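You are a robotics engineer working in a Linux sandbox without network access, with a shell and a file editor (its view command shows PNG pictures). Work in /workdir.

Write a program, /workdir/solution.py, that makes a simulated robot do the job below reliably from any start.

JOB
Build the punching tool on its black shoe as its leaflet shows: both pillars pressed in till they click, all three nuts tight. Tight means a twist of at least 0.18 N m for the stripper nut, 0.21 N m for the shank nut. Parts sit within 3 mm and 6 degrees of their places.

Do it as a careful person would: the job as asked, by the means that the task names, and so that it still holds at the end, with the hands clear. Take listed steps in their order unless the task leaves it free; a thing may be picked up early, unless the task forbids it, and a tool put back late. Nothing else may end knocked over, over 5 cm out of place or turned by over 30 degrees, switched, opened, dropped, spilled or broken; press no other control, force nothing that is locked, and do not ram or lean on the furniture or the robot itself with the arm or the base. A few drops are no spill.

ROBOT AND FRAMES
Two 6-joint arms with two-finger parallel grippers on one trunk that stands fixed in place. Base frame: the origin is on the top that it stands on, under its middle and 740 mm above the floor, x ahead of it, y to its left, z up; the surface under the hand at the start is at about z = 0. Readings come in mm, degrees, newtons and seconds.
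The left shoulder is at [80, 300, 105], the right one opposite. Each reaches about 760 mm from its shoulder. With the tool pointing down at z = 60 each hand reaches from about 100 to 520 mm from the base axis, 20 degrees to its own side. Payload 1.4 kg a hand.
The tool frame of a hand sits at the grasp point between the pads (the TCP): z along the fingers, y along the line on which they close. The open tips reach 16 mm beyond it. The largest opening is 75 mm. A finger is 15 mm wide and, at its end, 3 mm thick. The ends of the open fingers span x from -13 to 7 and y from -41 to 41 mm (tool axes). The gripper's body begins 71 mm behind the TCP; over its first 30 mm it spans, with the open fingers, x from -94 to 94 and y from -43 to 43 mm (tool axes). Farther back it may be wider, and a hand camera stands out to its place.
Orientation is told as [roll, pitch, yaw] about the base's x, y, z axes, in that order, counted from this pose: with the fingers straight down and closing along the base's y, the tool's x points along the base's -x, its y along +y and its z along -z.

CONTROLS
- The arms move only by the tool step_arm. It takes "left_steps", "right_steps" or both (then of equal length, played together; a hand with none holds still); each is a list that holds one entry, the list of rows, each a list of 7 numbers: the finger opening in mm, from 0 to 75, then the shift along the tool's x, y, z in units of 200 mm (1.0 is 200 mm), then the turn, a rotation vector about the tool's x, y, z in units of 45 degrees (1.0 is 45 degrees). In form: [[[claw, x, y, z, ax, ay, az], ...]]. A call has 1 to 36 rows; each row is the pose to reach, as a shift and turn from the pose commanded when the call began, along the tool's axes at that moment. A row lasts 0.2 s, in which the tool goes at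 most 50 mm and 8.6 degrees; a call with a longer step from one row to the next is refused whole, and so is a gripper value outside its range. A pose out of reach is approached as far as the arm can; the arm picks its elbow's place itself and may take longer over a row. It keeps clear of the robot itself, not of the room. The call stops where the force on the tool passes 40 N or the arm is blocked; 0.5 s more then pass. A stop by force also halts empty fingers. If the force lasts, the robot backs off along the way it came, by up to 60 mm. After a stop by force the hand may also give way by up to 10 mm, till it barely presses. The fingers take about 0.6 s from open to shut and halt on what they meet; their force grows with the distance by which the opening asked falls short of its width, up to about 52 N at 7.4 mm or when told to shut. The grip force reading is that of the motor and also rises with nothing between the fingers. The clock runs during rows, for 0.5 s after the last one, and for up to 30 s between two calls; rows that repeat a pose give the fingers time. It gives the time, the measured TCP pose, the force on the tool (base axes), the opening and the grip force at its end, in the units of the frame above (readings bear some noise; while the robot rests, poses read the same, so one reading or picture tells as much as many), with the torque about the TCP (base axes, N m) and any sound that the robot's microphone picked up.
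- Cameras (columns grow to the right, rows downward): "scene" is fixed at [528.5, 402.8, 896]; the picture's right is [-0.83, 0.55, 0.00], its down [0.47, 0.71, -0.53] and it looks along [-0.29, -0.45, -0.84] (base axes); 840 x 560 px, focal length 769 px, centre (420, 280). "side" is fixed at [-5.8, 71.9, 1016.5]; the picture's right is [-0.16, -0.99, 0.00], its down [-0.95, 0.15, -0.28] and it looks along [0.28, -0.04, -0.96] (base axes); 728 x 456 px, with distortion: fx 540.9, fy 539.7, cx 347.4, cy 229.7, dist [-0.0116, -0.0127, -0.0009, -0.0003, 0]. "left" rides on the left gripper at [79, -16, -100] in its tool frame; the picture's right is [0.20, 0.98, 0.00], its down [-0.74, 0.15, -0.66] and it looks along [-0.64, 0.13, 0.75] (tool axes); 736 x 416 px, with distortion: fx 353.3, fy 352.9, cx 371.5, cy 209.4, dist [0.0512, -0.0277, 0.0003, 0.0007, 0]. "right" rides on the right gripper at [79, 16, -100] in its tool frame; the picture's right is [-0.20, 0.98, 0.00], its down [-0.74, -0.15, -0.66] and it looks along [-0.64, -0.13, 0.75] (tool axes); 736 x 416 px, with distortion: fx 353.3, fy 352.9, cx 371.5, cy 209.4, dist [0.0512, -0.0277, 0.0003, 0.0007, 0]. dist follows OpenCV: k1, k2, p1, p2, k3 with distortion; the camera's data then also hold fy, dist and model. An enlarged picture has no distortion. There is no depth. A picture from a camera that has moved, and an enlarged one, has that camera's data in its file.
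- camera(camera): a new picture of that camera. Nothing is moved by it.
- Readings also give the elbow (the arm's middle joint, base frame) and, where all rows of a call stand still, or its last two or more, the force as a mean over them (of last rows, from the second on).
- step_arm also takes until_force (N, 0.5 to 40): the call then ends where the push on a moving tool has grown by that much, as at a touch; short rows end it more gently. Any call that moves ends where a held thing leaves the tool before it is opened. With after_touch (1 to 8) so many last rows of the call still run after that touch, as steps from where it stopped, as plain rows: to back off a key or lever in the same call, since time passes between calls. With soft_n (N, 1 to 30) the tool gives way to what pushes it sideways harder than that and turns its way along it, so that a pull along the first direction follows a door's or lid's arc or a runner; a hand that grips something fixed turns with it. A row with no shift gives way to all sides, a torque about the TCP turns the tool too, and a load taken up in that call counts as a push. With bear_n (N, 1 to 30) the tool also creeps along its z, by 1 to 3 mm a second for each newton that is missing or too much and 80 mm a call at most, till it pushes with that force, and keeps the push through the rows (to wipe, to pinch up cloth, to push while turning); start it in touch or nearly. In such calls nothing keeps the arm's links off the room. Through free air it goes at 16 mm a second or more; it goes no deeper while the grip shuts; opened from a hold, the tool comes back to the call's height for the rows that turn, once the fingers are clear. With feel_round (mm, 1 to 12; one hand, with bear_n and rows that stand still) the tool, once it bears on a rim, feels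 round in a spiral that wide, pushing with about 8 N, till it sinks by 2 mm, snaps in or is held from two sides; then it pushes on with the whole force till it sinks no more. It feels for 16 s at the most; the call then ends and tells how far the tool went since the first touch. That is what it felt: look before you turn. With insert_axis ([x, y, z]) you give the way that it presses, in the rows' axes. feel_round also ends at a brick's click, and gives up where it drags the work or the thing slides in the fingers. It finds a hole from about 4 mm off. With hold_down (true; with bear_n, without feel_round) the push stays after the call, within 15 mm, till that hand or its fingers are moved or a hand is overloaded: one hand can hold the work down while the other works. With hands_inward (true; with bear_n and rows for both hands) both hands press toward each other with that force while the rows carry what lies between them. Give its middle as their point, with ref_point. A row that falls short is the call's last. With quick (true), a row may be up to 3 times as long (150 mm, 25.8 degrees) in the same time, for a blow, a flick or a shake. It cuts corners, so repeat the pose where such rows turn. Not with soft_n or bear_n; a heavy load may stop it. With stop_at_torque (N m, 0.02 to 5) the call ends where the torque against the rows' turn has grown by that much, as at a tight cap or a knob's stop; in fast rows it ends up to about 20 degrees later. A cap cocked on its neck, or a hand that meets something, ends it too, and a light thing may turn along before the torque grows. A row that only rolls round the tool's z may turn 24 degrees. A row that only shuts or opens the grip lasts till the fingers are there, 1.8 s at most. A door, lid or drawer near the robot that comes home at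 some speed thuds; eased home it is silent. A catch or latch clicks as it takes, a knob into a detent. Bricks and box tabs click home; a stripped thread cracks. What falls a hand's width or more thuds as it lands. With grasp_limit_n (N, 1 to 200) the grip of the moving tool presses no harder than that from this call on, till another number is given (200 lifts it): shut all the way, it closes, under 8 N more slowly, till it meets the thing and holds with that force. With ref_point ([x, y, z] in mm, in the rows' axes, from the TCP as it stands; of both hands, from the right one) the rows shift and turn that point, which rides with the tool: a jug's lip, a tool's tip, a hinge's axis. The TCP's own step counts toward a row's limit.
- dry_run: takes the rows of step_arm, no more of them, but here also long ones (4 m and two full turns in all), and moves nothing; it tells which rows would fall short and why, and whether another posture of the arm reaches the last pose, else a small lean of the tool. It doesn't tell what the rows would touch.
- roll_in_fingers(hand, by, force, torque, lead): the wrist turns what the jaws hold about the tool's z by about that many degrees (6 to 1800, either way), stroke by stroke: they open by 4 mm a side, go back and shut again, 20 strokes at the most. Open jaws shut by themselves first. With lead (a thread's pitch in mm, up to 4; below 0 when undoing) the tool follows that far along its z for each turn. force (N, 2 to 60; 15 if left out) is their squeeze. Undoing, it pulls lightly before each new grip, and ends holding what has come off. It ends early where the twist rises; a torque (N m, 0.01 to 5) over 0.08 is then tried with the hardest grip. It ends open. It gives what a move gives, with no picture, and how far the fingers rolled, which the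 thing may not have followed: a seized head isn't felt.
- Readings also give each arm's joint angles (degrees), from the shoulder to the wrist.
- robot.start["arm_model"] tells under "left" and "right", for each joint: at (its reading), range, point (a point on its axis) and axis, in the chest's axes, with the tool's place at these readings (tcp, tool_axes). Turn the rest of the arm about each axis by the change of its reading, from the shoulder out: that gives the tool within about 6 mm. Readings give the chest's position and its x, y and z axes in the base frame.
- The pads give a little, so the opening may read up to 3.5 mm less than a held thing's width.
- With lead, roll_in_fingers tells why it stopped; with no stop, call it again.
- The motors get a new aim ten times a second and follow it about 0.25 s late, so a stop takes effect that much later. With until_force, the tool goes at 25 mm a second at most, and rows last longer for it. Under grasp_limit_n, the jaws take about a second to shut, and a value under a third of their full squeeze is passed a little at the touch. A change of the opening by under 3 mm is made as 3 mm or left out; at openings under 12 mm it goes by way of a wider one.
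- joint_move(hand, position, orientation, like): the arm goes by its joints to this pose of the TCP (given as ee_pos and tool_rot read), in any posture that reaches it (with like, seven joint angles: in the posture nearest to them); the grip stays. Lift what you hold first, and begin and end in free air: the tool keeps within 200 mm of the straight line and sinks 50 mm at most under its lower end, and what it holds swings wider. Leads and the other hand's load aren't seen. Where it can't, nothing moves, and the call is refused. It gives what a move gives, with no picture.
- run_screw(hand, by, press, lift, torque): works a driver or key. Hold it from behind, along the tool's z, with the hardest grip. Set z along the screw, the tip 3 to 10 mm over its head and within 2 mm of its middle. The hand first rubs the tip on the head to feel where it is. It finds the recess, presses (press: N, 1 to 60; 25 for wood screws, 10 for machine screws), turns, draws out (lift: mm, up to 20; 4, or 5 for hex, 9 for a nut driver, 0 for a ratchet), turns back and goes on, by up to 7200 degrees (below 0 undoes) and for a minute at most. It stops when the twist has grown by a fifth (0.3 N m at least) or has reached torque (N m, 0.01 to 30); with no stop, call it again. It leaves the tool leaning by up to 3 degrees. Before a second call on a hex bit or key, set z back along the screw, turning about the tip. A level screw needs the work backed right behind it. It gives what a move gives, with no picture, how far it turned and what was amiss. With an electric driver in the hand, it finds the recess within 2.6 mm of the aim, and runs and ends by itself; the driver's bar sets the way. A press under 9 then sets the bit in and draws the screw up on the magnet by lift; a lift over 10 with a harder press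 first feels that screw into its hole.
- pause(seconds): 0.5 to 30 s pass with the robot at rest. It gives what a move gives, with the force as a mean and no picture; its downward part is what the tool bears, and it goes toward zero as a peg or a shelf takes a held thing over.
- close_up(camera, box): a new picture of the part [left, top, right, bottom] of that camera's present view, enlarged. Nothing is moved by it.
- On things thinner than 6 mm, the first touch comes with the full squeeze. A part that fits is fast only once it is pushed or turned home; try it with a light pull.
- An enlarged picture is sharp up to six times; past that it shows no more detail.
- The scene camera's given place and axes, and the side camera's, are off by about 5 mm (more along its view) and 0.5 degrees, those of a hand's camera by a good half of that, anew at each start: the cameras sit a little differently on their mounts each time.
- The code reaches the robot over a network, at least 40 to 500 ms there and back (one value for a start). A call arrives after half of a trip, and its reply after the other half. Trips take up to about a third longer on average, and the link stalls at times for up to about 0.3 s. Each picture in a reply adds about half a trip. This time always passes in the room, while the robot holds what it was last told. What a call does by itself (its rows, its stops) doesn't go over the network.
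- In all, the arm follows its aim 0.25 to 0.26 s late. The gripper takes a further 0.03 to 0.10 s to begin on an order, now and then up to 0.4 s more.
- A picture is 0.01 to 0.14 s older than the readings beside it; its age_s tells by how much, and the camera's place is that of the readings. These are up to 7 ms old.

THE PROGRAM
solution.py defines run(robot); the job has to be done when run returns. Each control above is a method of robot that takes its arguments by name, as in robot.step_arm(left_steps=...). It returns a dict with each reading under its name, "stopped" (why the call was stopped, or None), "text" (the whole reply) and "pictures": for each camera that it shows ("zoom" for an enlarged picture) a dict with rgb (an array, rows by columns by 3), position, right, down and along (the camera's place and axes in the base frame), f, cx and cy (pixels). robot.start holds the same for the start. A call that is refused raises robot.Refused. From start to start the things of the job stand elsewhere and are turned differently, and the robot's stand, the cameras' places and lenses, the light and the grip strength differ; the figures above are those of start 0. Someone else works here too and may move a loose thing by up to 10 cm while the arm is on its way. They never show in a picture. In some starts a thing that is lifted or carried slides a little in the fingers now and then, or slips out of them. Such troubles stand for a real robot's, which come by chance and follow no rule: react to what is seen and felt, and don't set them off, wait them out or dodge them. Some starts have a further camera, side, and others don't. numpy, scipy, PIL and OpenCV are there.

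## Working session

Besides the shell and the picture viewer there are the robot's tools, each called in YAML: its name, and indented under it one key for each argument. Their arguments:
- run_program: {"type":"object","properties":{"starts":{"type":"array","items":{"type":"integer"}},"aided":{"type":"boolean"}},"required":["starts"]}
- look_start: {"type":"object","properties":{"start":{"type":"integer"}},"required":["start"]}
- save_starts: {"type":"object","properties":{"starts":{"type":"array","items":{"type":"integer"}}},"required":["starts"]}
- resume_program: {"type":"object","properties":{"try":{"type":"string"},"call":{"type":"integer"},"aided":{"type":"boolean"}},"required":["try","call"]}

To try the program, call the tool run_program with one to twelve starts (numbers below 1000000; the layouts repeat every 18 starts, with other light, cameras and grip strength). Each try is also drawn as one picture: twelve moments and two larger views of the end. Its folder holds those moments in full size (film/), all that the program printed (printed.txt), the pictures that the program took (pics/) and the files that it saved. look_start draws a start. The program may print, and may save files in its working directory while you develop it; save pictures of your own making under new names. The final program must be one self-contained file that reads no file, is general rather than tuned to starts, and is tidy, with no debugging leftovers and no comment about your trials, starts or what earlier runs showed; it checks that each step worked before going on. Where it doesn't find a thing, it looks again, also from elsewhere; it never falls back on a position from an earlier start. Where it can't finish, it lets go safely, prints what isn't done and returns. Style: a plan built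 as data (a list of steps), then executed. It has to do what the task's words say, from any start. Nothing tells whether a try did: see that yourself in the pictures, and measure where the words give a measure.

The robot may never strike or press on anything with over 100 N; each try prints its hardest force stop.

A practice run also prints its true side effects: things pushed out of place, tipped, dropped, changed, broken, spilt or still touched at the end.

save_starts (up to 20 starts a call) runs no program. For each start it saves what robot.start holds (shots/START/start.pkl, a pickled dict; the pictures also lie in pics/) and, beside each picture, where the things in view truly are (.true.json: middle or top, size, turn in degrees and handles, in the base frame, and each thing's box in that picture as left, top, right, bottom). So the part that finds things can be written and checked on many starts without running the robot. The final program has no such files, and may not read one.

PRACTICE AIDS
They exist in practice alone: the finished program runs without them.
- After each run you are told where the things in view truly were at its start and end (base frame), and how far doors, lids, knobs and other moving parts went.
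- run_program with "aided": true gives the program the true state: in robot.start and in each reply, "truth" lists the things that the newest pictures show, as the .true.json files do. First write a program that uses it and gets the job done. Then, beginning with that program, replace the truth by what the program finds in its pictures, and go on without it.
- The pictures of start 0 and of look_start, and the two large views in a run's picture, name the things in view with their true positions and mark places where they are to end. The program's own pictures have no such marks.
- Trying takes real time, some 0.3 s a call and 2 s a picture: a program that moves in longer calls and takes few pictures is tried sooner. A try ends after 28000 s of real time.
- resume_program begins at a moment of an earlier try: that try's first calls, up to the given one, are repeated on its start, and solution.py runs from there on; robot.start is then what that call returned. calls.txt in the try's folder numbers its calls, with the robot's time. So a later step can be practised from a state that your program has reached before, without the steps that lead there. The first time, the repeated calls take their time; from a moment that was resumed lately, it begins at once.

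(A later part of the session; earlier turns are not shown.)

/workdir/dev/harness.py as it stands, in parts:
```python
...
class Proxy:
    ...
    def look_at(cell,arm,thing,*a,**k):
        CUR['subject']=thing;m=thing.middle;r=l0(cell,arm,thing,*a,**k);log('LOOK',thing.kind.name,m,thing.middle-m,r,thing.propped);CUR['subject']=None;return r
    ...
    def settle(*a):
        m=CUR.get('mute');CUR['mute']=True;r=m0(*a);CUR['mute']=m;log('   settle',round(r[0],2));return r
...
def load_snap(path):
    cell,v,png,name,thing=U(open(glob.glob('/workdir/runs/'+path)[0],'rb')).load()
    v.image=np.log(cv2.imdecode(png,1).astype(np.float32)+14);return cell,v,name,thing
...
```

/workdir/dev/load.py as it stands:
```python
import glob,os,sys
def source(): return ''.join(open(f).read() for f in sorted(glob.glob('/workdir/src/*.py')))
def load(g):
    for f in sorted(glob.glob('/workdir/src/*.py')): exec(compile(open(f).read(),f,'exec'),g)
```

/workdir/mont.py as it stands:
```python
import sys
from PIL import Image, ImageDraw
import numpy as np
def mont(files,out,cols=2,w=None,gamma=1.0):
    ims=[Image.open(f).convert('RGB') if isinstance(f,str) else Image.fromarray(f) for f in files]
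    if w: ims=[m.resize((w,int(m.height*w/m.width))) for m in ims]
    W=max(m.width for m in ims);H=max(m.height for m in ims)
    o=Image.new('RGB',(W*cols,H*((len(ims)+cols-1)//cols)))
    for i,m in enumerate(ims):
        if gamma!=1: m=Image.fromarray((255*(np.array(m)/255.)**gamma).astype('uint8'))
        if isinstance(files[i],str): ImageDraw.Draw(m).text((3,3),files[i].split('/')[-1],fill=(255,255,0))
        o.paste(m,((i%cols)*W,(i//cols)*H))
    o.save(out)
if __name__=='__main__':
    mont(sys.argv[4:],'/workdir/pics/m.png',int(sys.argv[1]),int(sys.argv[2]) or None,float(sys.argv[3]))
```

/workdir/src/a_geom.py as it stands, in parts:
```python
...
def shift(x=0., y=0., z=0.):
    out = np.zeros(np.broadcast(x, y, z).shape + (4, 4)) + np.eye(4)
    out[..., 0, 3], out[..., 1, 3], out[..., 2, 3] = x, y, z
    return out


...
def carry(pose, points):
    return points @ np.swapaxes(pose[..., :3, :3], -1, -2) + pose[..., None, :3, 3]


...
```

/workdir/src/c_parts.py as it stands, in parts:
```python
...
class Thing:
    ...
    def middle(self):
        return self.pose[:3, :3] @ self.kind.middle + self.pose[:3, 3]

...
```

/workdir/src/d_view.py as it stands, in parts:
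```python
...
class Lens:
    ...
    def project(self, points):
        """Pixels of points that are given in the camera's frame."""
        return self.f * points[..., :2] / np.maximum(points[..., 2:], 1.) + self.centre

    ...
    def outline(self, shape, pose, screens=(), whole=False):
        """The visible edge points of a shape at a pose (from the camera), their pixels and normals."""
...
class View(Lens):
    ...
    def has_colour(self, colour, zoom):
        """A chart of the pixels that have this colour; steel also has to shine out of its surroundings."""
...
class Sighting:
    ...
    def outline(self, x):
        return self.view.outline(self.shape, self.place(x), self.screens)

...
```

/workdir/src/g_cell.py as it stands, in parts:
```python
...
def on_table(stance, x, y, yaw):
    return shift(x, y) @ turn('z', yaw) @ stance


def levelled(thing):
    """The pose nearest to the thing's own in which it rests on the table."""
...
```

View /workdir/pics/m.png

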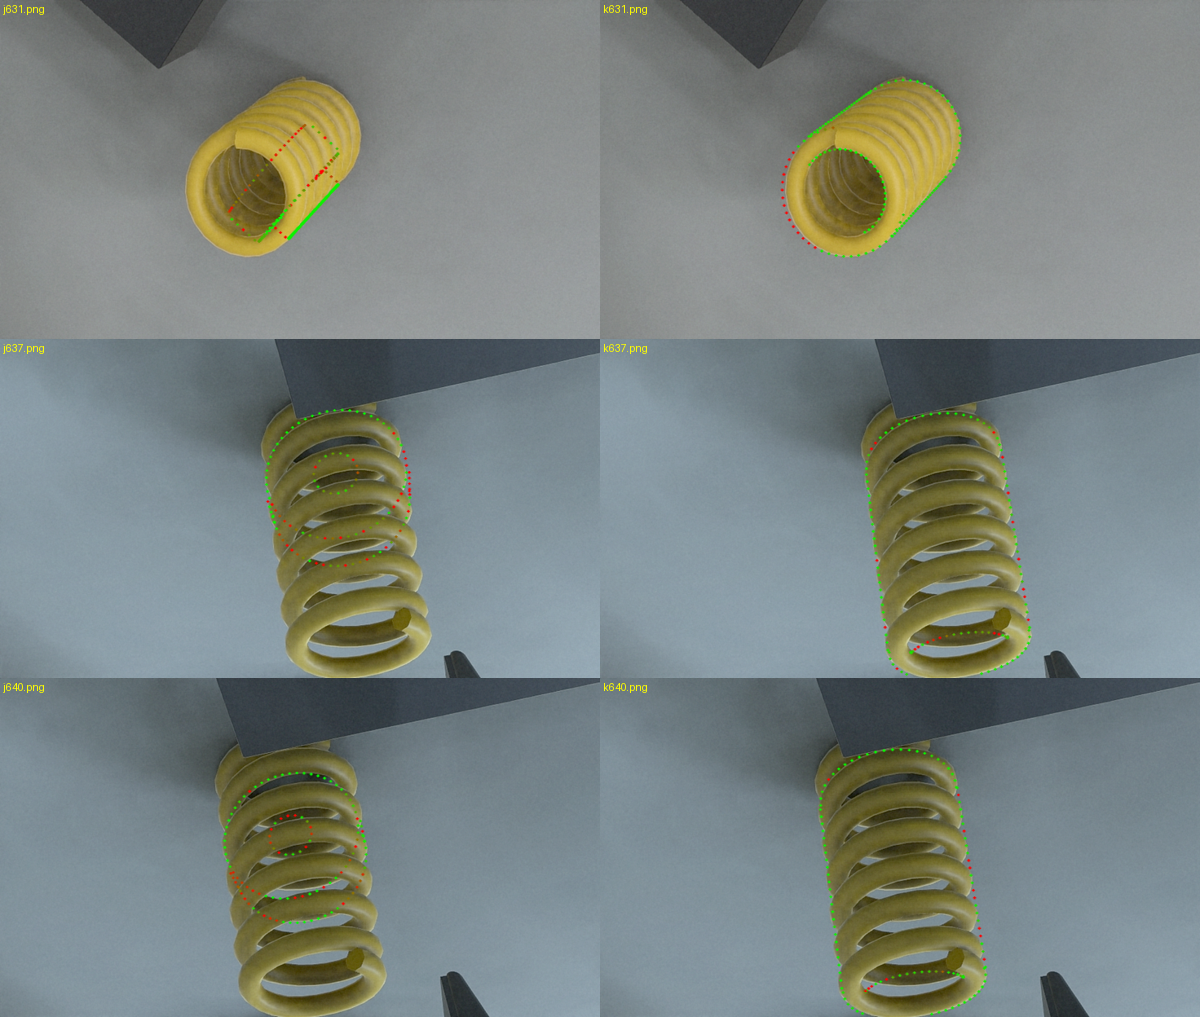

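```bash
cd /workdir && cat src/b_shape.py src/d_view.py
```

```text
# ---------------------------------------------------------------- shapes

class Shape:
    """A body of cones and convex hulls, with the edges that a camera can see on it."""

    def __init__(self, pitch=2.):
        self.pitch = pitch
        self.cones, self.hulls = [], []
        self.points, self.tangents, self.bulges = np.zeros((0, 3)), np.zeros((0, 3)), np.zeros(0)
        self.corners = np.zeros((0, 3))

    def add_edge(self, points, tangents, bulge=0.):
        """With a bulge, the points are the middle of a round wire, and its outline is the edge."""
        self.bulges = np.r_[self.bulges, np.full(len(points), bulge)]
        self.points = np.vstack([self.points, points])
        self.tangents = np.vstack([self.tangents, np.broadcast_to(tangents, points.shape)])
        return self

    def spaced(self, a, b):
        count = max(2, int(norm(b - a) / self.pitch))
        return a + np.outer((np.arange(count) + .5) / count, b - a)

    def line(self, *corners):
        corners = np.array(corners, float)
        for a, b in zip(corners, corners[1:]):
            self.add_edge(self.spaced(a, b), unit(b - a))
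        return self

    def ring(self, radius, z, x=0., y=0., bulge=0., weight=1):
        angle = np.linspace(0, 2 * np.pi, weight * max(14, int(7 * radius / self.pitch)), endpoint=False)
        cos, sin = np.cos(angle), np.sin(angle)
        return self.add_edge(np.c_[x + radius * cos, y + radius * sin, z + 0 * cos],
                             np.c_[-sin, cos, 0 * cos], bulge)

    def lathe(self, profile, x=0., y=0., rings=None):
        """A turned body from (radius, z) pairs; rings picks the pairs that show as an edge."""
        for k, (radius, z) in enumerate(profile):
            if rings is None or k in rings:
                self.ring(radius, z, x, y)
            box = [(x + i * radius, y + j * radius, z) for i in (-1, 1) for j in (-1, 1)]
            self.corners = np.vstack([self.corners, box])
        self.cones += [(x, y, z0, r0, z1, r1)
                       for (r0, z0), (r1, z1) in zip(profile, profile[1:]) if z1 > z0]
        return self

    def hull(self, corners):
        corners = np.array(corners, float)
        self.hulls.append(np.unique(ConvexHull(corners).equations.round(5), axis=0))
        self.corners = np.vstack([self.corners, corners])
        return self

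    def block(self, low, high, edges=True):
        corners = np.array(list(itertools.product(*zip(low, high))), float)
        for a, b in itertools.combinations(corners, 2):
            if edges and np.sum(a != b) == 1:
                self.line(a, b)
        return self.hull(corners)

    def hides(self, eye, points, swell=0.):
        """Which points the body hides from the eye, all in the body's own frame."""
        hidden = np.zeros(len(points), bool)
        way = eye - points
        with np.errstate(divide='ignore', invalid='ignore'):
            for planes in self.hulls:
                outside = points @ planes[:, :3].T + planes[:, 3] - swell
                rate = way @ planes[:, :3].T + 1e-9
                cut = -outside / rate
                hidden |= (np.where(rate < 0, cut, 0).max(1).clip(0)
                           < np.where(rate > 0, cut, 1).min(1).clip(None, 1))
            for x, y, z0, r0, z1, r1 in self.cones:
                ends = (np.array([[z0 - swell], [z1 + swell]]) - points[:, 2]) / (way[:, 2] + 1e-9)
                first, last = ends.min(0).clip(0), ends.max(0).clip(None, 1)
                slope = (r1 - r0) / (z1 - z0)
                dx, dy = points[:, 0] - x, points[:, 1] - y
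                radius, growth = r0 + swell + slope * (points[:, 2] - z0), slope * way[:, 2]
                a = way[:, 0] ** 2 + way[:, 1] ** 2 - growth ** 2
                b = dx * way[:, 0] + dy * way[:, 1] - radius * growth
                t = np.stack([first, last, np.clip(-b / a, first, last)])
                inside = a * t * t + 2 * b * t + dx * dx + dy * dy - radius ** 2 < 0
                hidden |= (first < last) & inside.any(0)
        return hidden

    def edges(self, eye):
        """Points and tangents of the edges and outlines that are in view of the eye."""
        points = [self.points + self.bulges[:, None] * unit(np.cross(self.tangents, eye - self.points))]
        tangents = [self.tangents]
        for x, y, z0, r0, z1, r1 in self.cones:
            cos = (r0 + (r1 - r0) * (eye[2] - z0) / (z1 - z0)) / (np.hypot(eye[0] - x, eye[1] - y) + 1e-9)
            for sign in (-1, 1) if abs(cos) < 1 and z1 - z0 > 2.5 else ():
                angle = np.arctan2(eye[1] - y, eye[0] - x) + sign * np.arccos(cos)
                a, b = (np.array([x + r * np.cos(angle), y + r * np.sin(angle), z])
                        for r, z in ((r0, z0), (r1, z1)))
                points.append(self.spaced(a, b))
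                tangents.append(np.broadcast_to(unit(b - a), points[-1].shape))
        points, tangents = np.vstack(points), np.vstack(tangents)
        seen = ~self.hides(eye, points, -.2)
        return points[seen], tangents[seen]

    def distance(self, points):
        """Distance of the points from the body (a lower bound near corners), below 0 inside."""
        out = np.full(points.shape[:-1], np.inf)
        for planes in self.hulls:
            out = np.minimum(out, (points @ planes[:, :3].T + planes[:, 3]).max(-1))
        for x, y, z0, r0, z1, r1 in self.cones:
            radial = np.hypot(points[..., 0] - x, points[..., 1] - y) - max(r0, r1)
            axial = abs(points[..., 2] - (z0 + z1) / 2) - (z1 - z0) / 2
            out = np.minimum(out, np.where((radial > 0) & (axial > 0), np.hypot(radial, axial),
                                           np.maximum(radial, axial)))
        return out


# ---------------------------------------------------------------- pictures and fitting shapes to them

class Lens:
    """A camera without its picture. pose is the camera's: x right, y down, z ahead."""

    def __init__(self, picture):
        self.f, self.centre = picture['f'], np.array([picture['cx'], picture['cy']]) - .5
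        self.size = np.array(picture['rgb'].shape[1::-1])
        axes = np.array([picture['right'], picture['down'], picture['along']]).T
        self.pose = self.given = pose_of(Rotation.from_matrix(axes).as_matrix(), picture['position'])
        self.screens = []  # (shape, its pose from the camera, margin) of the robot's own parts

    def project(self, points):
        """Pixels of points that are given in the camera's frame."""
        return self.f * points[..., :2] / np.maximum(points[..., 2:], 1.) + self.centre

    def box_round(self, points, margin):
        """The part of the picture, for a close-up, that holds the points and margin mm round them."""
        pixels = self.project(points)
        low, high = pixels.min(0).clip(0, self.size), pixels.max(0).clip(0, self.size)
        span = high - low + 2 * margin * self.f / max(np.median(points[:, 2]), 50)
        half = self.size / 2 * np.clip((span / self.size).max(), 1 / 6, 1)
        middle = ((low + high) / 2).clip(half, self.size - half)
        return np.rint(np.r_[middle - half, middle + half]).astype(int).tolist()

    def shows(self, points, screens=(), border=3, whole=False):
        pixels = self.project(points)
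        seen = (points[:, 2] > 10) & ((pixels > border) & (pixels < self.size - 1 - border)).all(1)
        for shape, pose, margin in () if whole else [*self.screens, *screens]:
            if seen.any():
                back = inv(pose)
                seen[seen] = ~shape.hides(back[:3, 3], carry(back, points[seen]), margin)
        return seen

    def outline(self, shape, pose, screens=(), whole=False):
        """The visible edge points of a shape at a pose (from the camera), their pixels and normals."""
        points, tangents = shape.edges(inv(pose)[:3, 3])
        ahead = carry(pose, points)
        seen = slice(None) if whole else self.shows(ahead, screens)
        points, ahead, tangents = points[seen], ahead[seen], tangents[seen] @ pose[:3, :3].T
        along = tangents[:, :2] - ahead[:, :2] * tangents[:, 2:] / ahead[:, 2:]
        keep = norm(along, axis=1) > .25
        return points[keep], ahead[keep], unit(along[keep, ::-1] * [-1, 1])


def cells_of(pixels, scale, chart):
    """Rows and columns of the pixels in a chart that has cells of scale x scale pixels and a rim of one cell."""
    cells = np.rint((pixels - scale // 2) / scale + 1).astype(int)
    return cells[..., 1].clip(0, chart.shape[0] - 1), cells[..., 0].clip(0, chart.shape[1] - 1)


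class View(Lens):
    """One picture, free of distortion."""

    def __init__(self, picture):
        super().__init__(picture)
        rgb = picture['rgb']
        if picture.get('dist') is not None:
            lens = np.array([[self.f, 0, self.centre[0]], [0, picture['fy'], self.centre[1]], [0, 0, 1]])
            plain = lens.copy()
            plain[1, 1] = self.f
            rgb = cv2.undistort(rgb, lens, np.array(picture['dist'], float), None, plain)
        self.image = np.log(rgb.astype(np.float32) + 14)
        self.answers = {}

    def find_edges(self, pixels, normals, reach):
        """For each pixel, the offset along its normal to the likeliest edge, and that edge's clearness."""
        stride = max(1., reach / 14)
        count = int(np.ceil(reach / stride)) + 3
        image = self.blurred(.6 * round(stride) + .15)
        offsets = np.arange(-count, count + 1) * stride
        grid = (pixels[:, None, None] + offsets[:, None, None] * normals[:, None, None]
                + np.arange(-3, 4)[:, None] * stride * (normals[:, ::-1] * [1, -1])[:, None, None])
        grid = grid.reshape(len(pixels), -1, 2).astype(np.float32)
        samples = cv2.remap(image, grid, None, cv2.INTER_LINEAR, borderMode=cv2.BORDER_REPLICATE)
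        profile = samples.reshape(len(pixels), len(offsets), -1, 3).mean(2)
        slope = norm(profile[:, 2:] - profile[:, :-2], axis=2)
        before, middle, after = slope[:, :-2], slope[:, 1:-1], slope[:, 2:]
        floor = max(.045, 2.2 * np.percentile(slope, 30))
        clear = np.where((middle >= before) & (middle > after), middle ** 2 / (middle ** 2 + floor ** 2), 0)
        offsets = offsets[2:-2]
        best = np.argmax(clear * middle ** .25 * np.exp(-.7 * (offsets / reach) ** 2), 1)
        pick = np.arange(len(pixels)), best
        bend = np.minimum(before[pick] - 2 * middle[pick] + after[pick], -1e-6)
        return offsets[best] + stride * np.clip((before[pick] - after[pick]) / (2 * bend), -.5, .5), clear[pick]

    def blurred(self, sigma):
        if sigma not in self.answers:
            self.answers[sigma] = cv2.GaussianBlur(self.image, (0, 0), sigma)
        return self.answers[sigma]

    def has_colour(self, colour, zoom):
        """A chart of the pixels that have this colour; steel also has to shine out of its surroundings."""
        red, green, blue = cv2.split(self.blurred(1.15))
        tints = np.dstack([green, red - green, green - blue])
        off = tints - np.median(tints[:len(tints) // 2:5, ::5], (0, 1)) - colour
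        same = (abs(off[..., 0]) < .65) & (norm(off[..., 1:], axis=2) < .1 + .3 * norm(colour[1:]))
        if colour is STEEL:
            same &= cv2.morphologyEx(green, cv2.MORPH_TOPHAT, np.ones((int(28 * zoom),) * 2)) > .14
        return np.pad(same.astype(np.float32), 1)

    def edge_maps(self, scale):
        """How clearly an edge runs through each cell of scale x scale pixels, for 8 directions."""
        if ('edges', scale) not in self.answers:
            image = cv2.GaussianBlur(self.image, (0, 0), .55 * scale + .25)
            image = image[scale // 2::scale, scale // 2::scale]
            gx, gy = (cv2.Sobel(image, cv2.CV_32F, k, 1 - k) / 4 for k in (1, 0))
            floor = max(.08, 2.5 * float(np.median(norm(gx, axis=2))))
            maps = []
            for angle in np.arange(8) * np.pi / 8:
                cos, sin = np.float32(np.cos(angle)), np.float32(np.sin(angle))
                across = ((gx * cos + gy * sin) ** 2).sum(2)
                along = ((gy * cos - gx * sin) ** 2).sum(2)
                clear = (across - 2 * along).clip(0) / (across + along + floor ** 2)
                maps.append(np.pad(clear - .5 * cv2.blur(clear, (11, 11)), 1))
            self.answers['edges', scale] = np.array(maps, np.float32)
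        return self.answers['edges', scale]

    def edge_score(self, pixels, normals, scale):
        """Looks up the edge maps; pixels outside the picture count as no edge."""
        direction = np.rint(np.arctan2(normals[..., 1], normals[..., 0]) * 8 / np.pi).astype(int) % 8
        maps = self.edge_maps(scale)
        return maps[direction, *cells_of(pixels, scale, maps[0])]

    def best_slide(self, outlines, reach):
        """The shift in the picture, of up to reach pixels, that lays the outlines best on its edges."""
        pixels = self.project(np.vstack([o[1] for o in outlines]))
        normals = np.vstack([o[2] for o in outlines])
        if len(pixels) < 8:
            return np.zeros(2)
        thin, scale = 1 + len(pixels) // 260, int(np.clip(reach // 22, 2, 6))
        steps = np.arange(-int(reach / scale), int(reach / scale) + 1) * scale
        slides = np.stack(np.meshgrid(steps, steps), -1).reshape(-1, 2)
        score = self.edge_score(pixels[::thin] + slides[:, None], normals[::thin], scale).mean(1)
        return slides[np.argmax(score * (1 - .2 * (norm(slides, axis=1) / reach) ** 2))].astype(float)


def sides(pixels):
    """Splits the points of an outline lengthwise into two halves."""
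    offsets = pixels - pixels.mean(0)
    return np.array_split(np.argsort(offsets @ np.linalg.svd(offsets, full_matrices=False)[2][1]), 2)


class Sighting:
    """A shape in a view; place(x) gives its pose from the camera for the unknowns x."""

    def __init__(self, view, shape, screens, place):
        self.view, self.shape, self.place, self.screens = view, shape, place, screens
        self.support, self.count = 0., 0  # the share of its outline's points that lie on edges, and their number
        self.weaker_side = 0.  # that share on the side of the outline where it is less

    def outline(self, x):
        return self.view.outline(self.shape, self.place(x), self.screens)

    def equations(self, x, reach, slide=None):
        """Rows of the linearised fit in mm: their gradients, misses and clearness."""
        view, pose = self.view, self.place(x)
        points, ahead, normals = self.outline(x)
        self.count, self.support, self.weaker_side = len(points), 0., 0.
        if len(points) < 4:
            return np.zeros((0, len(x))), np.zeros(0), np.zeros(0), np.zeros(0)
        size = ahead[:, 2] / view.f
        if slide is None:
            miss, clear = view.find_edges(view.project(ahead), normals, max(2., reach / np.median(size)))
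        else:
            miss, clear = normals @ slide, np.ones(len(points))
        push = np.c_[normals, -np.sum(normals * ahead[:, :2], 1) / ahead[:, 2]] @ pose[:3, :3]
        back = inv(pose)
        change = np.array([back @ self.place(x + step) - np.eye(4) for step in np.eye(len(x)) * 1e-5]) * 1e5
        twist = np.c_[change[:, :3, 3], change[:, 2, 1], change[:, 0, 2], change[:, 1, 0]]
        hits = clear * (abs(miss) < np.maximum(1.2, .5 / size))
        self.support, self.weaker_side = hits.mean(), min(hits[side].mean() for side in sides(view.project(ahead)))
        return np.c_[push, np.cross(points, push)] @ twist.T, miss * size, clear, np.hypot(.2, .5 * size)


NARROW = (3., 2., 1.2, .8, .6)
WIDE = (6., 4.5, *NARROW)


def fit(sightings, start, spread, search=0., reaches=NARROW):
    """Moves the unknowns till the shapes lie on the pictures' edges.

    spread is how uncertain the start is (deviations or a covariance), search how far in mm the
    shapes may lie from it in the pictures. Gives the unknowns and their covariance.
    """
    start = np.array(start, float)
    prior = inv(np.diag(np.square(spread)) if np.ndim(spread) == 1 else spread)
    x, known = start, prior
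    for reach in ([None] if search else []) + list(reaches):
        slides = {}
        for view in {s.view for s in sightings} if reach is None else ():
            outlines = [s.outline(x) for s in sightings if s.view is view]
            depths = np.concatenate([o[1][:, 2] for o in outlines])
            if len(depths):
                slides[view] = view.best_slide(outlines, search * view.f / np.median(depths))
        rows = [s.equations(x, reach, slides.get(s.view)) for s in sightings]
        share = np.concatenate([np.full(len(r[1]), 25 / (25 + len(r[1]))) for r in rows])
        gradient, miss, clear, noise = (np.concatenate(column) for column in zip(*rows))
        step = np.zeros(len(x))
        for narrowing in (1., .6, .4, .3):
            scale = np.maximum(noise, (reach or 8.) * narrowing)
            left = miss - gradient @ step
            weight = share * clear / (1 + (left / scale) ** 2) ** 2 / np.maximum(noise, .4 * scale) ** 2
            known = prior + gradient.T @ (weight[:, None] * gradient)
            step = np.linalg.solve(known, prior @ (start - x) + gradient.T @ (weight * miss))
        x = x + step
    for sighting in sightings:
        sighting.equations(x, .6)
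    return x, inv(known)



class FixedCamera:
    def __init__(self, robot, name):
        self.name, self.lens = name, Lens(robot.start['pictures'][name])
        self.eye = self.lens.given

    def locate(self, view):
        view.pose = self.eye
```

```bash
cd /workdir && cat src/e_arm.py src/f_room.py; sed -n 275,292p src/g_cell.py
```

```text
# ---------------------------------------------------------------- driving an arm

FRICTION_LAG = np.array([.15, .2, .25, .25, .2, .17]) * DEG
STIFFNESS = np.array([80, 80, 80, 40, 10, 10])  # N m a radian
PLAY = np.array([.11, 0, 0, 0, 0, 0]) * DEG
ERROR_USUAL = np.r_[np.zeros(6), np.array([0, .05, .3, .2]) * DEG, np.zeros(5)]
ERROR_SPREAD = np.r_[np.array([.5, .7, .7, 2, 2, 2, .04, .05, .2, .2]) * DEG, 7, 7, 2, .6 * DEG, .6 * DEG]
LINK_MASSES = [(1, (0, 0, 130), 1.2), (2, (-45, 0, 130), 1.), (3, (0, 0, 40), .45), (4, (0, 0, 20), .4),
               (5, (-35, 0, -95), .7)]
UPPER_ARM_SHAPE = Shape(99.).lathe([(48, -30), (48, UPPER_ARM + 40)])
FOREARM_SHAPE = Shape(99.).lathe([(45, -30), (45, FOREARM[1] + 30)], x=-55)


def gravity_torques(q, masses=LINK_MASSES):
    """What these masses (link, place on it, kg) load each joint with, in N m."""
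    frames = links(np.eye(4), q)
    out = np.zeros(np.shape(q))
    for joint, axis in ((1, 1), (2, 1), (3, 1), (4, 0)):
        frame = frames[joint]
        for link, place, mass in (entry for entry in masses if entry[0] >= joint):
            lever = carry(frames[link], np.array([place]))[..., 0, :] - frame[..., :3, 3]
            out[..., joint] += np.sum(np.cross(lever, -UP * mass / 102) * frame[..., :3, axis], -1)
    return out


GUARDED_HAND = np.vstack([beads((-84, -36, -69), (-13, -36, -69), (-13, 36, -69), (-84, 36, -69), radius=25, pitch=40),
                          beads((-20, -25, -35), (-20, 25, -35), radius=18, pitch=60),
                          [(-8, -21, 6, 6), (-8, 21, 6, 6), (-44, 0, -140, 21)]])
GUARDED_POLE = np.vstack([[(0, 0, 38, 55)], beads((-2, 0, 80), (-142, 0, 460), radius=32, pitch=35)])
GUARDED_FOOT = beads((0, -75, -95), (0, 75, -95), radius=54, pitch=35)
GUARDED_TURRET = np.vstack([[(25, 0, 0, 48)], beads((0, 0, -90), (0, 0, 27), radius=45, pitch=30)])
GUARDED_UPPER_ARM = beads((-4, 0, 35), (-4, 0, 260), radius=48, pitch=35)


def guard_room(side, motors):
    """About how many mm the hand has left before the robot stops it short of its own body."""
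    def placed(frame, balls):
        return carry(frame, balls[:, :3]), balls[:, 3]

    def apart(one, other):
        squares = sum((one[0][..., :, None, k] - other[0][..., None, :, k]) ** 2 for k in range(3))
        return (np.sqrt(squares) - one[1][:, None] - other[1]).min((-1, -2))

    shoulder = shift(*SHOULDERS[side])
    turret, upper, _, wrist, _, tool = links(shoulder, motors)
    hand = placed(tool, np.vstack([GUARDED_HAND, (78, CAMERA_Y[side], -113, 17)]))
    wrist = placed(wrist, np.array([(0, 0, 45, 42)]))
    trunk = placed(np.eye(4), GUARDED_POLE), placed(turret, GUARDED_TURRET)
    return np.min([apart(*pair) for pair in itertools.product((hand, wrist), trunk)]
                  + [apart(hand, placed(upper, GUARDED_UPPER_ARM)), apart(hand, placed(shoulder, GUARDED_FOOT))], 0)


class Arm:
    """One arm. Its readings are off by errors: six joint offsets, four sags, its base's shift and lean."""

    def __init__(self, robot, name):
        self.robot, self.name = robot, name
        self.errors, self.given_base = ERROR_USUAL, shift(*SHOULDERS[name])
        self.held = self.grasp = None  # the thing in the fingers, and the way it is held
        self.hold = self.gripped = None  # its pose in the tool frame: as last seen, and as it was gripped
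        self.heard = ''
        self.barred = np.zeros((0, 6))  # joint angles that the robot has turned down
        self.motors, self.slack = None, np.zeros(6)  # slack: where the links lie within their gears' play
        self.take_in(robot.start)
        self.aim, self.opening = self.motors, 75.
        self.lens = Lens(robot.start['pictures'][name])
        self.mount = self.given_mount = inv(self.reading) @ self.lens.given

    def take_in(self, reply):
        roll, pitch, yaw = np.radians(reply[self.name + '_tool_rot'])
        self.take_reading(shift(*reply[self.name + '_ee_pos'])
                          @ turn('z', yaw) @ turn('y', pitch) @ turn('x', roll) @ TOOL_DOWN)
        self.width, self.force = reply[self.name + '_width'], np.array(reply[self.name + '_force'])
        self.heard += ' '.join(re.findall('heard: .*', reply.get('text', '')))
        return reply

    def take_reading(self, pose):
        self.reading = pose
        self.turn_motors(joints_for(self.given_base, pose))
        if self.held:
            self.held.pose = self.tool @ self.hold

    def turn_motors(self, motors):
        if self.motors is not None:
            self.slack = np.clip(self.slack + self.motors - motors, -PLAY, PLAY)
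        self.motors = motors

    def error(self, q, errors=None):
        errors = self.errors if errors is None else errors
        return errors[:6] + np.r_[0, errors[6:10], 0] * gravity_torques(q)

    def spare(self, q):
        """By how many radians the arm is clear of its ends, its own body and what is barred, at true joint angles."""
        motors = q - self.errors[:6]
        spare = np.array(np.minimum(joint_room(q) + 2 * DEG, joint_room(motors)))
        near = spare > -9 * DEG
        barred = norm(q[near][:, None] - self.barred, axis=2).min(1, initial=9) - 4 * DEG
        spare[near] = np.min([spare[near], barred, (2 + guard_room(self.name, motors[near]) / 3) * DEG], 0)
        return spare

    def base_for(self, errors):
        return self.given_base @ nudge(np.r_[errors[10:], 0])

    @property
    def base(self):
        return self.base_for(self.errors)

    @property
    def joints(self):
        return self.motors + self.slack + self.error(self.motors)

    @property
    def tool(self):
        return forward(self.base, self.joints)

    @property
    def eye(self):
        return self.tool @ self.mount

    def lens_at(self, q):
        """The hand's camera as it would stand at these joint angles."""
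        lens = copy.copy(self.lens)
        lens.pose = forward(self.base, q) @ self.mount
        lens.screens = [(hand_shape(round(self.width)), inv(self.mount), 6.)]
        return lens

    def locate(self, view):
        """Gives a new picture of the hand's camera its true pose."""
        self.take_reading(view.given @ inv(self.given_mount))
        view.pose = self.eye

    def screens(self, camera):
        """The arm's own parts as they may hide things from a camera."""
        frames = inv(camera) @ np.array(links(self.base, self.joints))
        return [(UPPER_ARM_SHAPE, frames[1], 0.), (FOREARM_SHAPE, frames[2], 0.),
                (hand_shape(round(self.width)), frames[5], 1.5)]

    def rows(self, aims, opening):
        """The robot's argument that takes the motors to these angles, row by row."""
        steps = [step_of(pose) for pose in inv(forward(self.base, self.aim)) @ forward(self.base, aims)]
        for before, step in zip(steps, steps[1:]):
            if norm(step[3:] - before[3:]) > np.pi:
                step[3:] -= 2 * np.pi * unit(step[3:])
        return {self.name + '_steps': [[[float(opening), *(step[:3] / 200).tolist(), *(step[3:] / (45 * DEG)).tolist()]
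                                        for step in steps]]}

    def vet(self, aims):
        """Asks the robot, without moving, whether it would go through these motor angles with the fingers as they are."""
        aims = aims[np.unique(np.linspace(0, len(aims) - 1, 36).round().astype(int))]
        answer = self.robot.dry_run(**self.rows(aims, self.opening))['text']
        short = re.search(r'fall short: rows? (\d+)', answer)
        if short:
            barred = aims[[int(short[1]) - 1] + [-1] * ('no clear posture' in answer)]
            self.barred = np.vstack([self.barred, barred + self.error(barred)])
            raise Barred(f'the {self.name} arm cannot go that way')

    def play(self, aims, opening=None, **options):
        """Sends one row for each set of motor angles."""
        opening = self.opening if opening is None else opening
        reply = self.robot.step_arm(**self.rows(aims, opening), **options)
        for aim in () if reply['stopped'] else aims[:-2]:
            self.turn_motors(aim)
        self.take_in(reply)
        self.opening = opening
        gave_way = reply['stopped'] or 'out of reach' in reply['text'] or 'bear_n' in options
        self.aim = self.motors if gave_way else aims[-1]
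        if self.held and self.width < self.grasp.width - 7:
            raise Trouble(f'the {self.held.kind.name} has slipped out of the fingers')
        return reply

    def aims_for(self, path, stride, swivel=7. * DEG, bearing=0.):
        """Motor angles along a path of true joint angles, at most stride mm and swivel apart.

        They allow for friction and a held part's weight, and let that part or the fingertips bear down with some newtons.
        """
        path = np.array(path)
        path = np.vstack([self.motors + self.slack, path - self.error(path - self.error(path))])
        fine = np.vstack([np.linspace(a, b, 12, endpoint=False) for a, b in zip(path, path[1:])] + [path[-1]])
        poses = forward(self.base, fine)
        moves = inv(poses[:-1]) @ poses[1:]
        effort = np.maximum(norm(moves[:, :3, 3], axis=1) / stride,
                            Rotation.from_matrix(moves[:, :3, :3]).magnitude() / swivel)
        effort = np.r_[0, np.cumsum(effort + 1e-9)]
        marks = np.linspace(0, effort[-1], int(effort[-1] * 1.04) + 2)[1:]
        aims = np.stack([np.interp(marks, effort, column) for column in fine.T], 1)
        point = carry(self.hold, self.held.kind.middle[None])[0] if self.held else (0, 0, 16)
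        load = (self.held.kind.mass if self.held else 0.) - bearing / 9.8
        droop = gravity_torques(aims, [(5, point, load)]) / STIFFNESS
        return aims - droop + (FRICTION_LAG + PLAY) * np.tanh(np.diff(aims, axis=0, prepend=path[:1]) / (.05 * DEG))

    def follow(self, path, stride, opening=None):
        """Goes along true joint angles in free air. A miss at the end shows how the robot's command has drifted."""
        if opening is not None and abs(opening - self.opening) > 1:
            self.grip(opening)
        aims = self.aims_for(path, stride)
        self.vet(aims)
        for first in range(0, len(aims), 36):
            reply = self.play(aims[first:first + 36])
            if reply['stopped'] or abs(self.motors - aims[:first + 36][-1]).max() > 4 * DEG:
                self.reset_aim()
                raise Trouble(f"the {self.name} arm was stopped on its way ({reply['stopped']})")
        self.aim = self.aim + .6 * np.clip(self.joints - path[-1], -DEG, DEG)

    def line_to(self, goal):
        """True joint angles along the straight way to a tool pose."""
        start = self.tool
        step = step_of(inv(start) @ goal)
        count = 1 + int(norm(step[:3]) / 12 + norm(step[3:]) / .15)
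        path = joints_for(self.base, np.array([start @ nudge(step * k / count) for k in range(1, count + 1)]))
        if not (self.spare(path) > min(self.spare(self.joints), 0) - 1.5 * DEG).all():
            raise NoWay(f'the {self.name} arm cannot reach along its way')
        return path

    def slide(self, goal, stride=15.):
        self.follow(self.line_to(goal), stride)

    def draw_off(self, goal, stride):
        """Slides towards a pose in free air, as far as the arm can."""
        start = self.tool
        for share in (1, .75, .5, .25):
            with contextlib.suppress(NoWay):
                return self.slide(start @ nudge(share * step_of(inv(start) @ goal)), stride)

    def grip(self, opening, **options):
        return self.play(self.aim[None], opening, **options)

    def reset_aim(self):
        """After a touch the robot's command is unknown; a move by joints to where it stands sets it."""
        angles = Rotation.from_matrix((self.reading @ TOOL_DOWN)[:3, :3]).as_euler('xyz', degrees=True)
        self.aim = self.motors
        with contextlib.suppress(self.robot.Refused):
            self.take_in(self.robot.joint_move(hand=self.name, position=self.reading[:3, 3].tolist(),
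                                               orientation=angles.tolist()))



# ---------------------------------------------------------------- keeping clear of things

@functools.cache
def hand_balls(side, opening):
    """Balls that fill the fingers, the gripper and its camera, in the tool frame."""
    finger = np.vstack([
        beads((4, 4, -10), (5, 1.4, 14.6), (-4.4, 1.4, 14.6), (-24, 4, -10), radius=1.4, pitch=5),
        beads((5, 6, -11), (5, 3.6, 2), (-14, 3.6, 2), (-25, 6, -11), radius=1.4, pitch=7),
        beads((2, 6, -22), (-30, 6, -22), radius=5.5, pitch=9),
        beads((0, 9, -36), (-40, 9, -36), radius=8.5, pitch=12),
        beads((-3, 12, -54), (-62, 12, -54), radius=13, pitch=16)]) + [0, opening / 2, 0, 0]
    eye = CAMERA_Y[side]
    body = [beads((-82, y, z), (-2, y, z), radius=18, pitch=20) for y in (-31, 0, 31) for z in (-74, -92)]
    return np.vstack([finger, finger * [1, -1, 1, 1], *body, [(84, eye, -107, 25)],
                      beads((-10, 0, -125), (70, eye, -115), radius=15, pitch=20),
                      beads((-44, 0, -120), (-44, 0, -166), radius=42, pitch=30)])


ARM_BALLS = [(1, beads((0, 0, 165), (0, 0, UPPER_ARM), radius=48, pitch=50)),
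             (2, beads((-45, 0, 0), (FOREARM[0], 0, FOREARM[1]), radius=42, pitch=50)),
             (3, np.array([(0, 0, 45, 50.)]))]


def load_balls(kind):
    """Balls that fill a part, in its own frame."""
    half = kind.size / 2
    if kind.round:
        radius = min(half[0], half[2])
        return beads((0, 0, radius / 2), (0, 0, 2 * kind.middle[2] - radius / 2), radius=half[0], pitch=8)
    edge = min(half[2], 8)
    x, y = half[:2] - edge / 2
    return beads((x, y, edge), (-x, y, edge), (-x, -y, edge), (x, -y, edge), (x, y, edge), radius=edge, pitch=14)


def body_balls(arm, q, opening, load=None):
    """Centres and radii of the balls that fill an arm at joint angles q; load is (kind, hold)."""
    frames = links(arm.base, q)
    groups = [(frames[5], hand_balls(arm.name, round(opening)))] + [(frames[k], balls) for k, balls in ARM_BALLS]
    if load:
        groups.append((frames[5] @ load[1], load_balls(load[0])))
    return (np.concatenate([carry(frame, balls[:, :3]) for frame, balls in groups], -2),
            np.concatenate([balls[:, 3] for _, balls in groups]))


def gaps(centres, radii, things, cap=30.):
    """For each ball its distance from the nearest of the things, up to cap."""
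    radii = np.broadcast_to(radii, centres.shape[:-1])
    out = np.full(radii.shape, cap)
    flat, reach = centres.reshape(-1, 3), radii.max() + cap
    low, high = flat.min(0) - reach, flat.max(0) + reach
    for thing in things:
        corners = thing.corners
        first, last = corners.min(0), corners.max(0)
        if (first < high).all() and (last > low).all():
            near = (np.maximum(first - centres, centres - last).max(-1) < radii + cap)
            gap = thing.kind.shape.distance(carry(inv(thing.pose), centres[near])) - radii[near]
            out[near] = np.minimum(out[near], gap)
    return out


def find_way(arm, goal, room, rng, margin=14.):
    """Joint angles to pass on the way to a goal so that room(path) keeps a margin, save near the ends."""
    start = arm.joints
    ends = room(np.array([start, goal])) - 1.5

    def clear(a, b):
        path = np.linspace(a, b, 3 + int(abs(b - a).max() / (2.2 * DEG)))
        need = np.minimum(margin, np.minimum(ends[0] + 2 * margin * abs(path - start).max(1),
                                             ends[1] + 2 * margin * abs(path - goal).max(1)))
        return all((room(path[k::3]) >= need[k::3]).all() for k in (1, 2, 0))

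    if clear(start, goal):
        return [goal]
    trees = [[[start]], [[goal]]]
    for attempt in range(250):
        grown, other = trees[attempt % 2], trees[1 - attempt % 2]
        branch = grown[rng.integers(len(grown)) if attempt > 12 else 0]
        span = rng.uniform(.3, 1.) * (1 + attempt / 60)
        via = (branch[-1] + rng.uniform(0, .5) * (other[0][0] - branch[-1])
               + span * (np.array([0, -14, -6, 0, 0, 0]) + rng.normal(size=6) * [5, 7, 9, 12, 8, 10]) * DEG)
        via = via.clip(JOINT_LOW + 6 * DEG, JOINT_HIGH - 6 * DEG)
        if not clear(branch[-1], via):
            continue
        grown.append(branch + [via])
        for twig in sorted(other, key=lambda twig: len(twig) + norm(twig[-1] - via))[:3]:
            if clear(via, twig[-1]):
                way = (grown[-1] + twig[::-1])[::1 if attempt % 2 == 0 else -1]
                for k in range(len(way) - 2, 0, -1):
                    if clear(way[k - 1], way[k + 1]):
                        del way[k]
                return way[1:]
    if margin > 10:
        return find_way(arm, goal, room, rng, margin / 2)
    raise NoWay('no clear way for the arm')
        """Finds where the hand's camera truly sits, from the outlines of the fingers."""
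        view = self.snap(arm)
        view.screens = []
        fingers = copy.copy(hand_shape(arm.width))
        fingers.hulls = []
        sighting = Sighting(view, fingers, (), lambda x: inv(arm.given_mount @ nudge(x)))
        x, _ = fit([sighting], np.zeros(6), [3, 3, 3, .005, .005, .005], search=9)
        arm.mount = arm.given_mount @ nudge(x)
        return sighting.support

    def calibrate(self, arm, records, count=7):
        """Looks at the shoe from several sides and works out the errors of the arm's readings."""
        choices = self.viewpoints(arm, self.shoe.middle, 190, 310)
        choices = choices[np.argsort(forward(arm.base, choices)[:, 2, 2])[:max(2 * count, len(choices) * 2 // 3)]]
        taken = [choices[np.argmin(norm(choices - arm.joints, axis=1))]]
        while len(taken) < count:
            taken.append(choices[np.argmax(norm((choices[:, None] - taken) * [2, 1, 1, 1.5, 1.5, .7], axis=2).min(1))])
        known = len(records)
```

```bash
cd /workdir && cat > /tmp/a.py <<'E'
from harness import *
import random
random.seed(1)
L=[x for x in sorted(glob.glob('/workdir/runs/04[03]*/snaps/*look_at.pkl'))]
A=[];B=[]
for f in L:
    f=f[len('/workdir/runs/'):];cell,v,name,thing=load_snap(f)
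    if thing is None or thing.kind not in (NUT,SPRING): continue
    s,pose,pr=cell.settle(v,thing,16)
    if s<.5: continue
    m=Thing(thing.kind,pose).middle
    cell.things=[t for t in cell.things if norm(t.middle-thing.middle)>1]
    k=SPRING if thing.kind is NUT else NUT
    t=time.time();r=[cell.settle(v,Thing(k,shift(*m[:2])),16)[0]]
    if k is NUT: r.append(max(cell.settle(v,Thing(k,levelled(Thing(k,on_table(k.lying,*m[:2],y)))),16)[0] for y in np.arange(0,3.1,.6)))
    (A if k is SPRING else B).append([s]+r)
print(np.array(A).T);print(np.array(B).T)
E
timeout 550 dev/py /tmp/a.py
```

```text
[[0.9  0.79 0.76 0.81 1.   0.84 0.84 0.93 0.73 0.82 0.93 0.94 0.89 0.88 0.86 0.82 0.9  0.86 0.77 0.92 0.87 0.9  0.9  0.79 0.86 0.84 0.8  0.91 0.91 0.9  0.88 0.82 0.87 0.77 0.83 0.73 0.68 0.8  0.77
  0.79 0.83 0.69 0.78 0.8  0.88 0.93 0.9  0.85 0.92 0.76 0.85 0.9  0.91 0.86 0.89]
 [0.32 0.4  0.46 0.45 0.48 0.41 0.51 0.37 0.51 0.6  0.35 0.41 0.41 0.41 0.45 0.36 0.27 0.46 0.44 0.48 0.4  0.43 0.4  0.53 0.47 0.52 0.54 0.5  0.46 0.48 0.37 0.49 0.55 0.47 0.5  0.43 0.37 0.45 0.42
  0.39 0.35 0.43 0.47 0.34 0.5  0.44 0.37 0.51 0.38 0.52 0.51 0.41 0.36 0.53 0.45]]
[[0.63 0.8  0.8  0.59 0.72 0.66 0.73 0.84 0.76 0.78 0.8  0.64 0.85 0.84 0.65 0.77 0.72 0.61 0.8  0.73 0.73 0.76 0.6  0.73 0.75 0.66 0.76 0.61 0.9  0.8  0.67 0.79 0.8  0.62 0.63 0.78 0.84 0.72 0.73
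  0.76 0.73 0.66 0.54 0.75 0.71 0.72 0.72 0.72 0.7  0.72 0.84 0.62 0.76 0.78 0.79 0.66 0.83 0.79 0.82 0.78 0.88]
 [0.46 0.66 0.65 0.64 0.74 0.55 0.59 0.61 0.75 0.7  0.63 0.53 0.76 0.63 0.52 0.54 0.51 0.49 0.55 0.6  0.74 0.64 0.56 0.52 0.58 0.49 0.66 0.6  0.66 0.56 0.52 0.79 0.71 0.54 0.52 0.69 0.68 0.54 0.56
  0.77 0.75 0.5  0.48 0.68 0.68 0.67 0.67 0.67 0.69 0.66 0.74 0.52 0.56 0.58 0.73 0.52 0.73 0.56 0.59 0.77 0.74]
 [0.64 0.69 0.75 0.73 0.58 0.75 0.69 0.74 0.59 0.65 0.73 0.65 0.59 0.75 0.65 0.72 0.66 0.62 0.72 0.63 0.58 0.73 0.7  0.69 0.71 0.68 0.71 0.71 0.77 0.75 0.69 0.61 0.63 0.72 0.69 0.64 0.66 0.7  0.67
  0.59 0.61 0.66 0.67 0.63 0.63 0.65 0.65 0.65 0.64 0.64 0.64 0.68 0.7  0.7  0.65 0.67 0.68 0.72 0.71 0.63 0.62]]
```

```bash
cd /workdir && cat > /tmp/a.py <<'E'
from harness import *
def spill(cell,view,thing):
    back=inv(view.pose);middle=carry(back,thing.middle[None])[0]
    ahead=view.outline(thing.kind.shape,back@thing.pose,whole=True)[1]
    rim=ahead[ConvexHull(view.project(ahead)).vertices]
    px=view.project(ahead);h=px[ConvexHull(px).vertices]
    inner=np.zeros(view.image.shape[:2],np.uint8);cv2.fillConvexPoly(inner,h.astype(np.int32),1)
    z=view.f/middle[2]
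    d=cv2.distanceTransform(1-inner,cv2.DIST_L2,3)/z
    c=view.has_colour(thing.kind.colour,z)[1:-1,1:-1]
    return c[(d>1.5)&(d<6)].mean(),c[inner>0].mean()
L=[x for x in sorted(glob.glob('/workdir/runs/04[03]*/snaps/*look_at.pkl'))]
A=[];B=[]
for f in L:
    f=f[len('/workdir/runs/'):];cell,v,name,thing=load_snap(f)
    if thing is None or thing.kind not in (NUT,SPRING): continue
    s,pose,pr=cell.settle(v,thing,16)
    if s<.5: continue
    m=Thing(thing.kind,pose).middle
    cell.things=[t for t in cell.things if norm(t.middle-thing.middle)>1]
    if thing.kind is NUT: A.append(spill(cell,v,Thing(NUT,pose)));continue
    k=NUT
    r=[cell.settle(v,Thing(k,shift(*m[:2])),16),max((cell.settle(v,Thing(k,levelled(Thing(k,on_table(k.lying,*m[:2],y)))),16) for y in np.arange(0,3.1,1.1)),key=lambda x:x[0])]
    B.append([x for y in r for x in spill(cell,v,Thing(NUT,y[1]))]+[*spill(cell,v,Thing(SPRING,pose))])
print(np.sort(np.array(A).T));print(np.sort(np.array(B).T))
E
timeout 550 dev/py /tmp/a.py
```

```text
[[0.   0.   0.   0.   0.   0.   0.   0.   0.   0.   0.   0.   0.   0.   0.   0.   0.   0.   0.   0.   0.   0.   0.   0.   0.   0.   0.   0.   0.   0.   0.   0.   0.   0.   0.   0.   0.   0.   0.
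  0.   0.   0.   0.   0.   0.   0.   0.   0.   0.   0.   0.   0.   0.   0.   0.01]
 [0.7  0.74 0.82 0.84 0.84 0.86 0.86 0.86 0.86 0.86 0.86 0.86 0.86 0.86 0.86 0.86 0.86 0.86 0.87 0.87 0.87 0.87 0.87 0.87 0.87 0.87 0.87 0.87 0.87 0.87 0.87 0.87 0.88 0.88 0.88 0.88 0.88 0.88 0.89
  0.89 0.89 0.89 0.89 0.9  0.9  0.9  0.9  0.9  0.9  0.9  0.9  0.91 0.91 0.91 0.91]]
[[0.15 0.15 0.15 0.16 0.2  0.2  0.2  0.2  0.21 0.21 0.21 0.21 0.21 0.22 0.22 0.23 0.23 0.24 0.24 0.24 0.25 0.25 0.27 0.27 0.27 0.27 0.27 0.28 0.29 0.29 0.3  0.3  0.32 0.33 0.33 0.35 0.35 0.36 0.37
  0.38 0.39 0.42 0.42 0.42 0.42 0.44 0.45 0.47 0.5  0.51 0.53 0.53 0.54 0.54 0.56 0.56 0.56 0.6  0.6  0.65 0.66]
 [0.33 0.33 0.36 0.36 0.37 0.38 0.38 0.39 0.39 0.39 0.39 0.39 0.41 0.44 0.45 0.48 0.49 0.5  0.5  0.51 0.52 0.52 0.53 0.55 0.55 0.58 0.6  0.6  0.6  0.65 0.66 0.69 0.7  0.7  0.72 0.72 0.72 0.74 0.74
  0.75 0.78 0.78 0.79 0.8  0.81 0.83 0.83 0.83 0.84 0.84 0.85 0.88 0.88 0.89 0.89 0.91 0.92 0.95 0.96 0.98 0.99]
 [0.09 0.1  0.14 0.14 0.14 0.14 0.14 0.14 0.15 0.15 0.15 0.17 0.17 0.18 0.18 0.18 0.19 0.19 0.2  0.22 0.23 0.23 0.23 0.26 0.27 0.3  0.33 0.34 0.36 0.38 0.38 0.39 0.4  0.45 0.46 0.47 0.48 0.49 0.5
  0.5  0.51 0.51 0.51 0.54 0.54 0.55 0.55 0.56 0.56 0.57 0.58 0.6  0.61 0.61 0.61 0.63 0.63 0.65 0.65 0.65 0.67]
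 [0.02 0.27 0.27 0.29 0.3  0.34 0.37 0.4  0.41 0.41 0.41 0.41 0.41 0.41 0.43 0.44 0.47 0.48 0.49 0.5  0.51 0.54 0.56 0.58 0.61 0.62 0.62 0.64 0.64 0.64 0.65 0.68 0.74 0.76 0.77 0.77 0.78 0.78 0.79
  0.79 0.79 0.85 0.85 0.85 0.86 0.86 0.87 0.87 0.88 0.89 0.89 0.91 0.91 0.91 0.92 0.92 0.93 0.94 0.95 0.97 0.98]
 [0.   0.   0.   0.   0.   0.   0.   0.   0.   0.   0.   0.   0.   0.   0.   0.   0.   0.   0.   0.   0.   0.   0.   0.   0.   0.   0.   0.   0.   0.   0.   0.   0.   0.   0.   0.   0.   0.   0.
  0.   0.   0.   0.   0.   0.   0.   0.   0.   0.   0.   0.   0.   0.   0.   0.   0.   0.   0.   0.01 0.01 0.01]
 [0.38 0.39 0.46 0.47 0.48 0.48 0.48 0.48 0.48 0.48 0.48 0.48 0.49 0.56 0.58 0.58 0.6  0.61 0.62 0.63 0.64 0.64 0.65 0.65 0.66 0.66 0.68 0.68 0.7  0.7  0.7  0.73 0.75 0.77 0.78 0.79 0.79 0.8  0.81
  0.81 0.82 0.83 0.83 0.83 0.83 0.83 0.84 0.85 0.85 0.85 0.86 0.86 0.87 0.88 0.89 0.89 0.9  0.91 0.93 0.94 0.95]]
```

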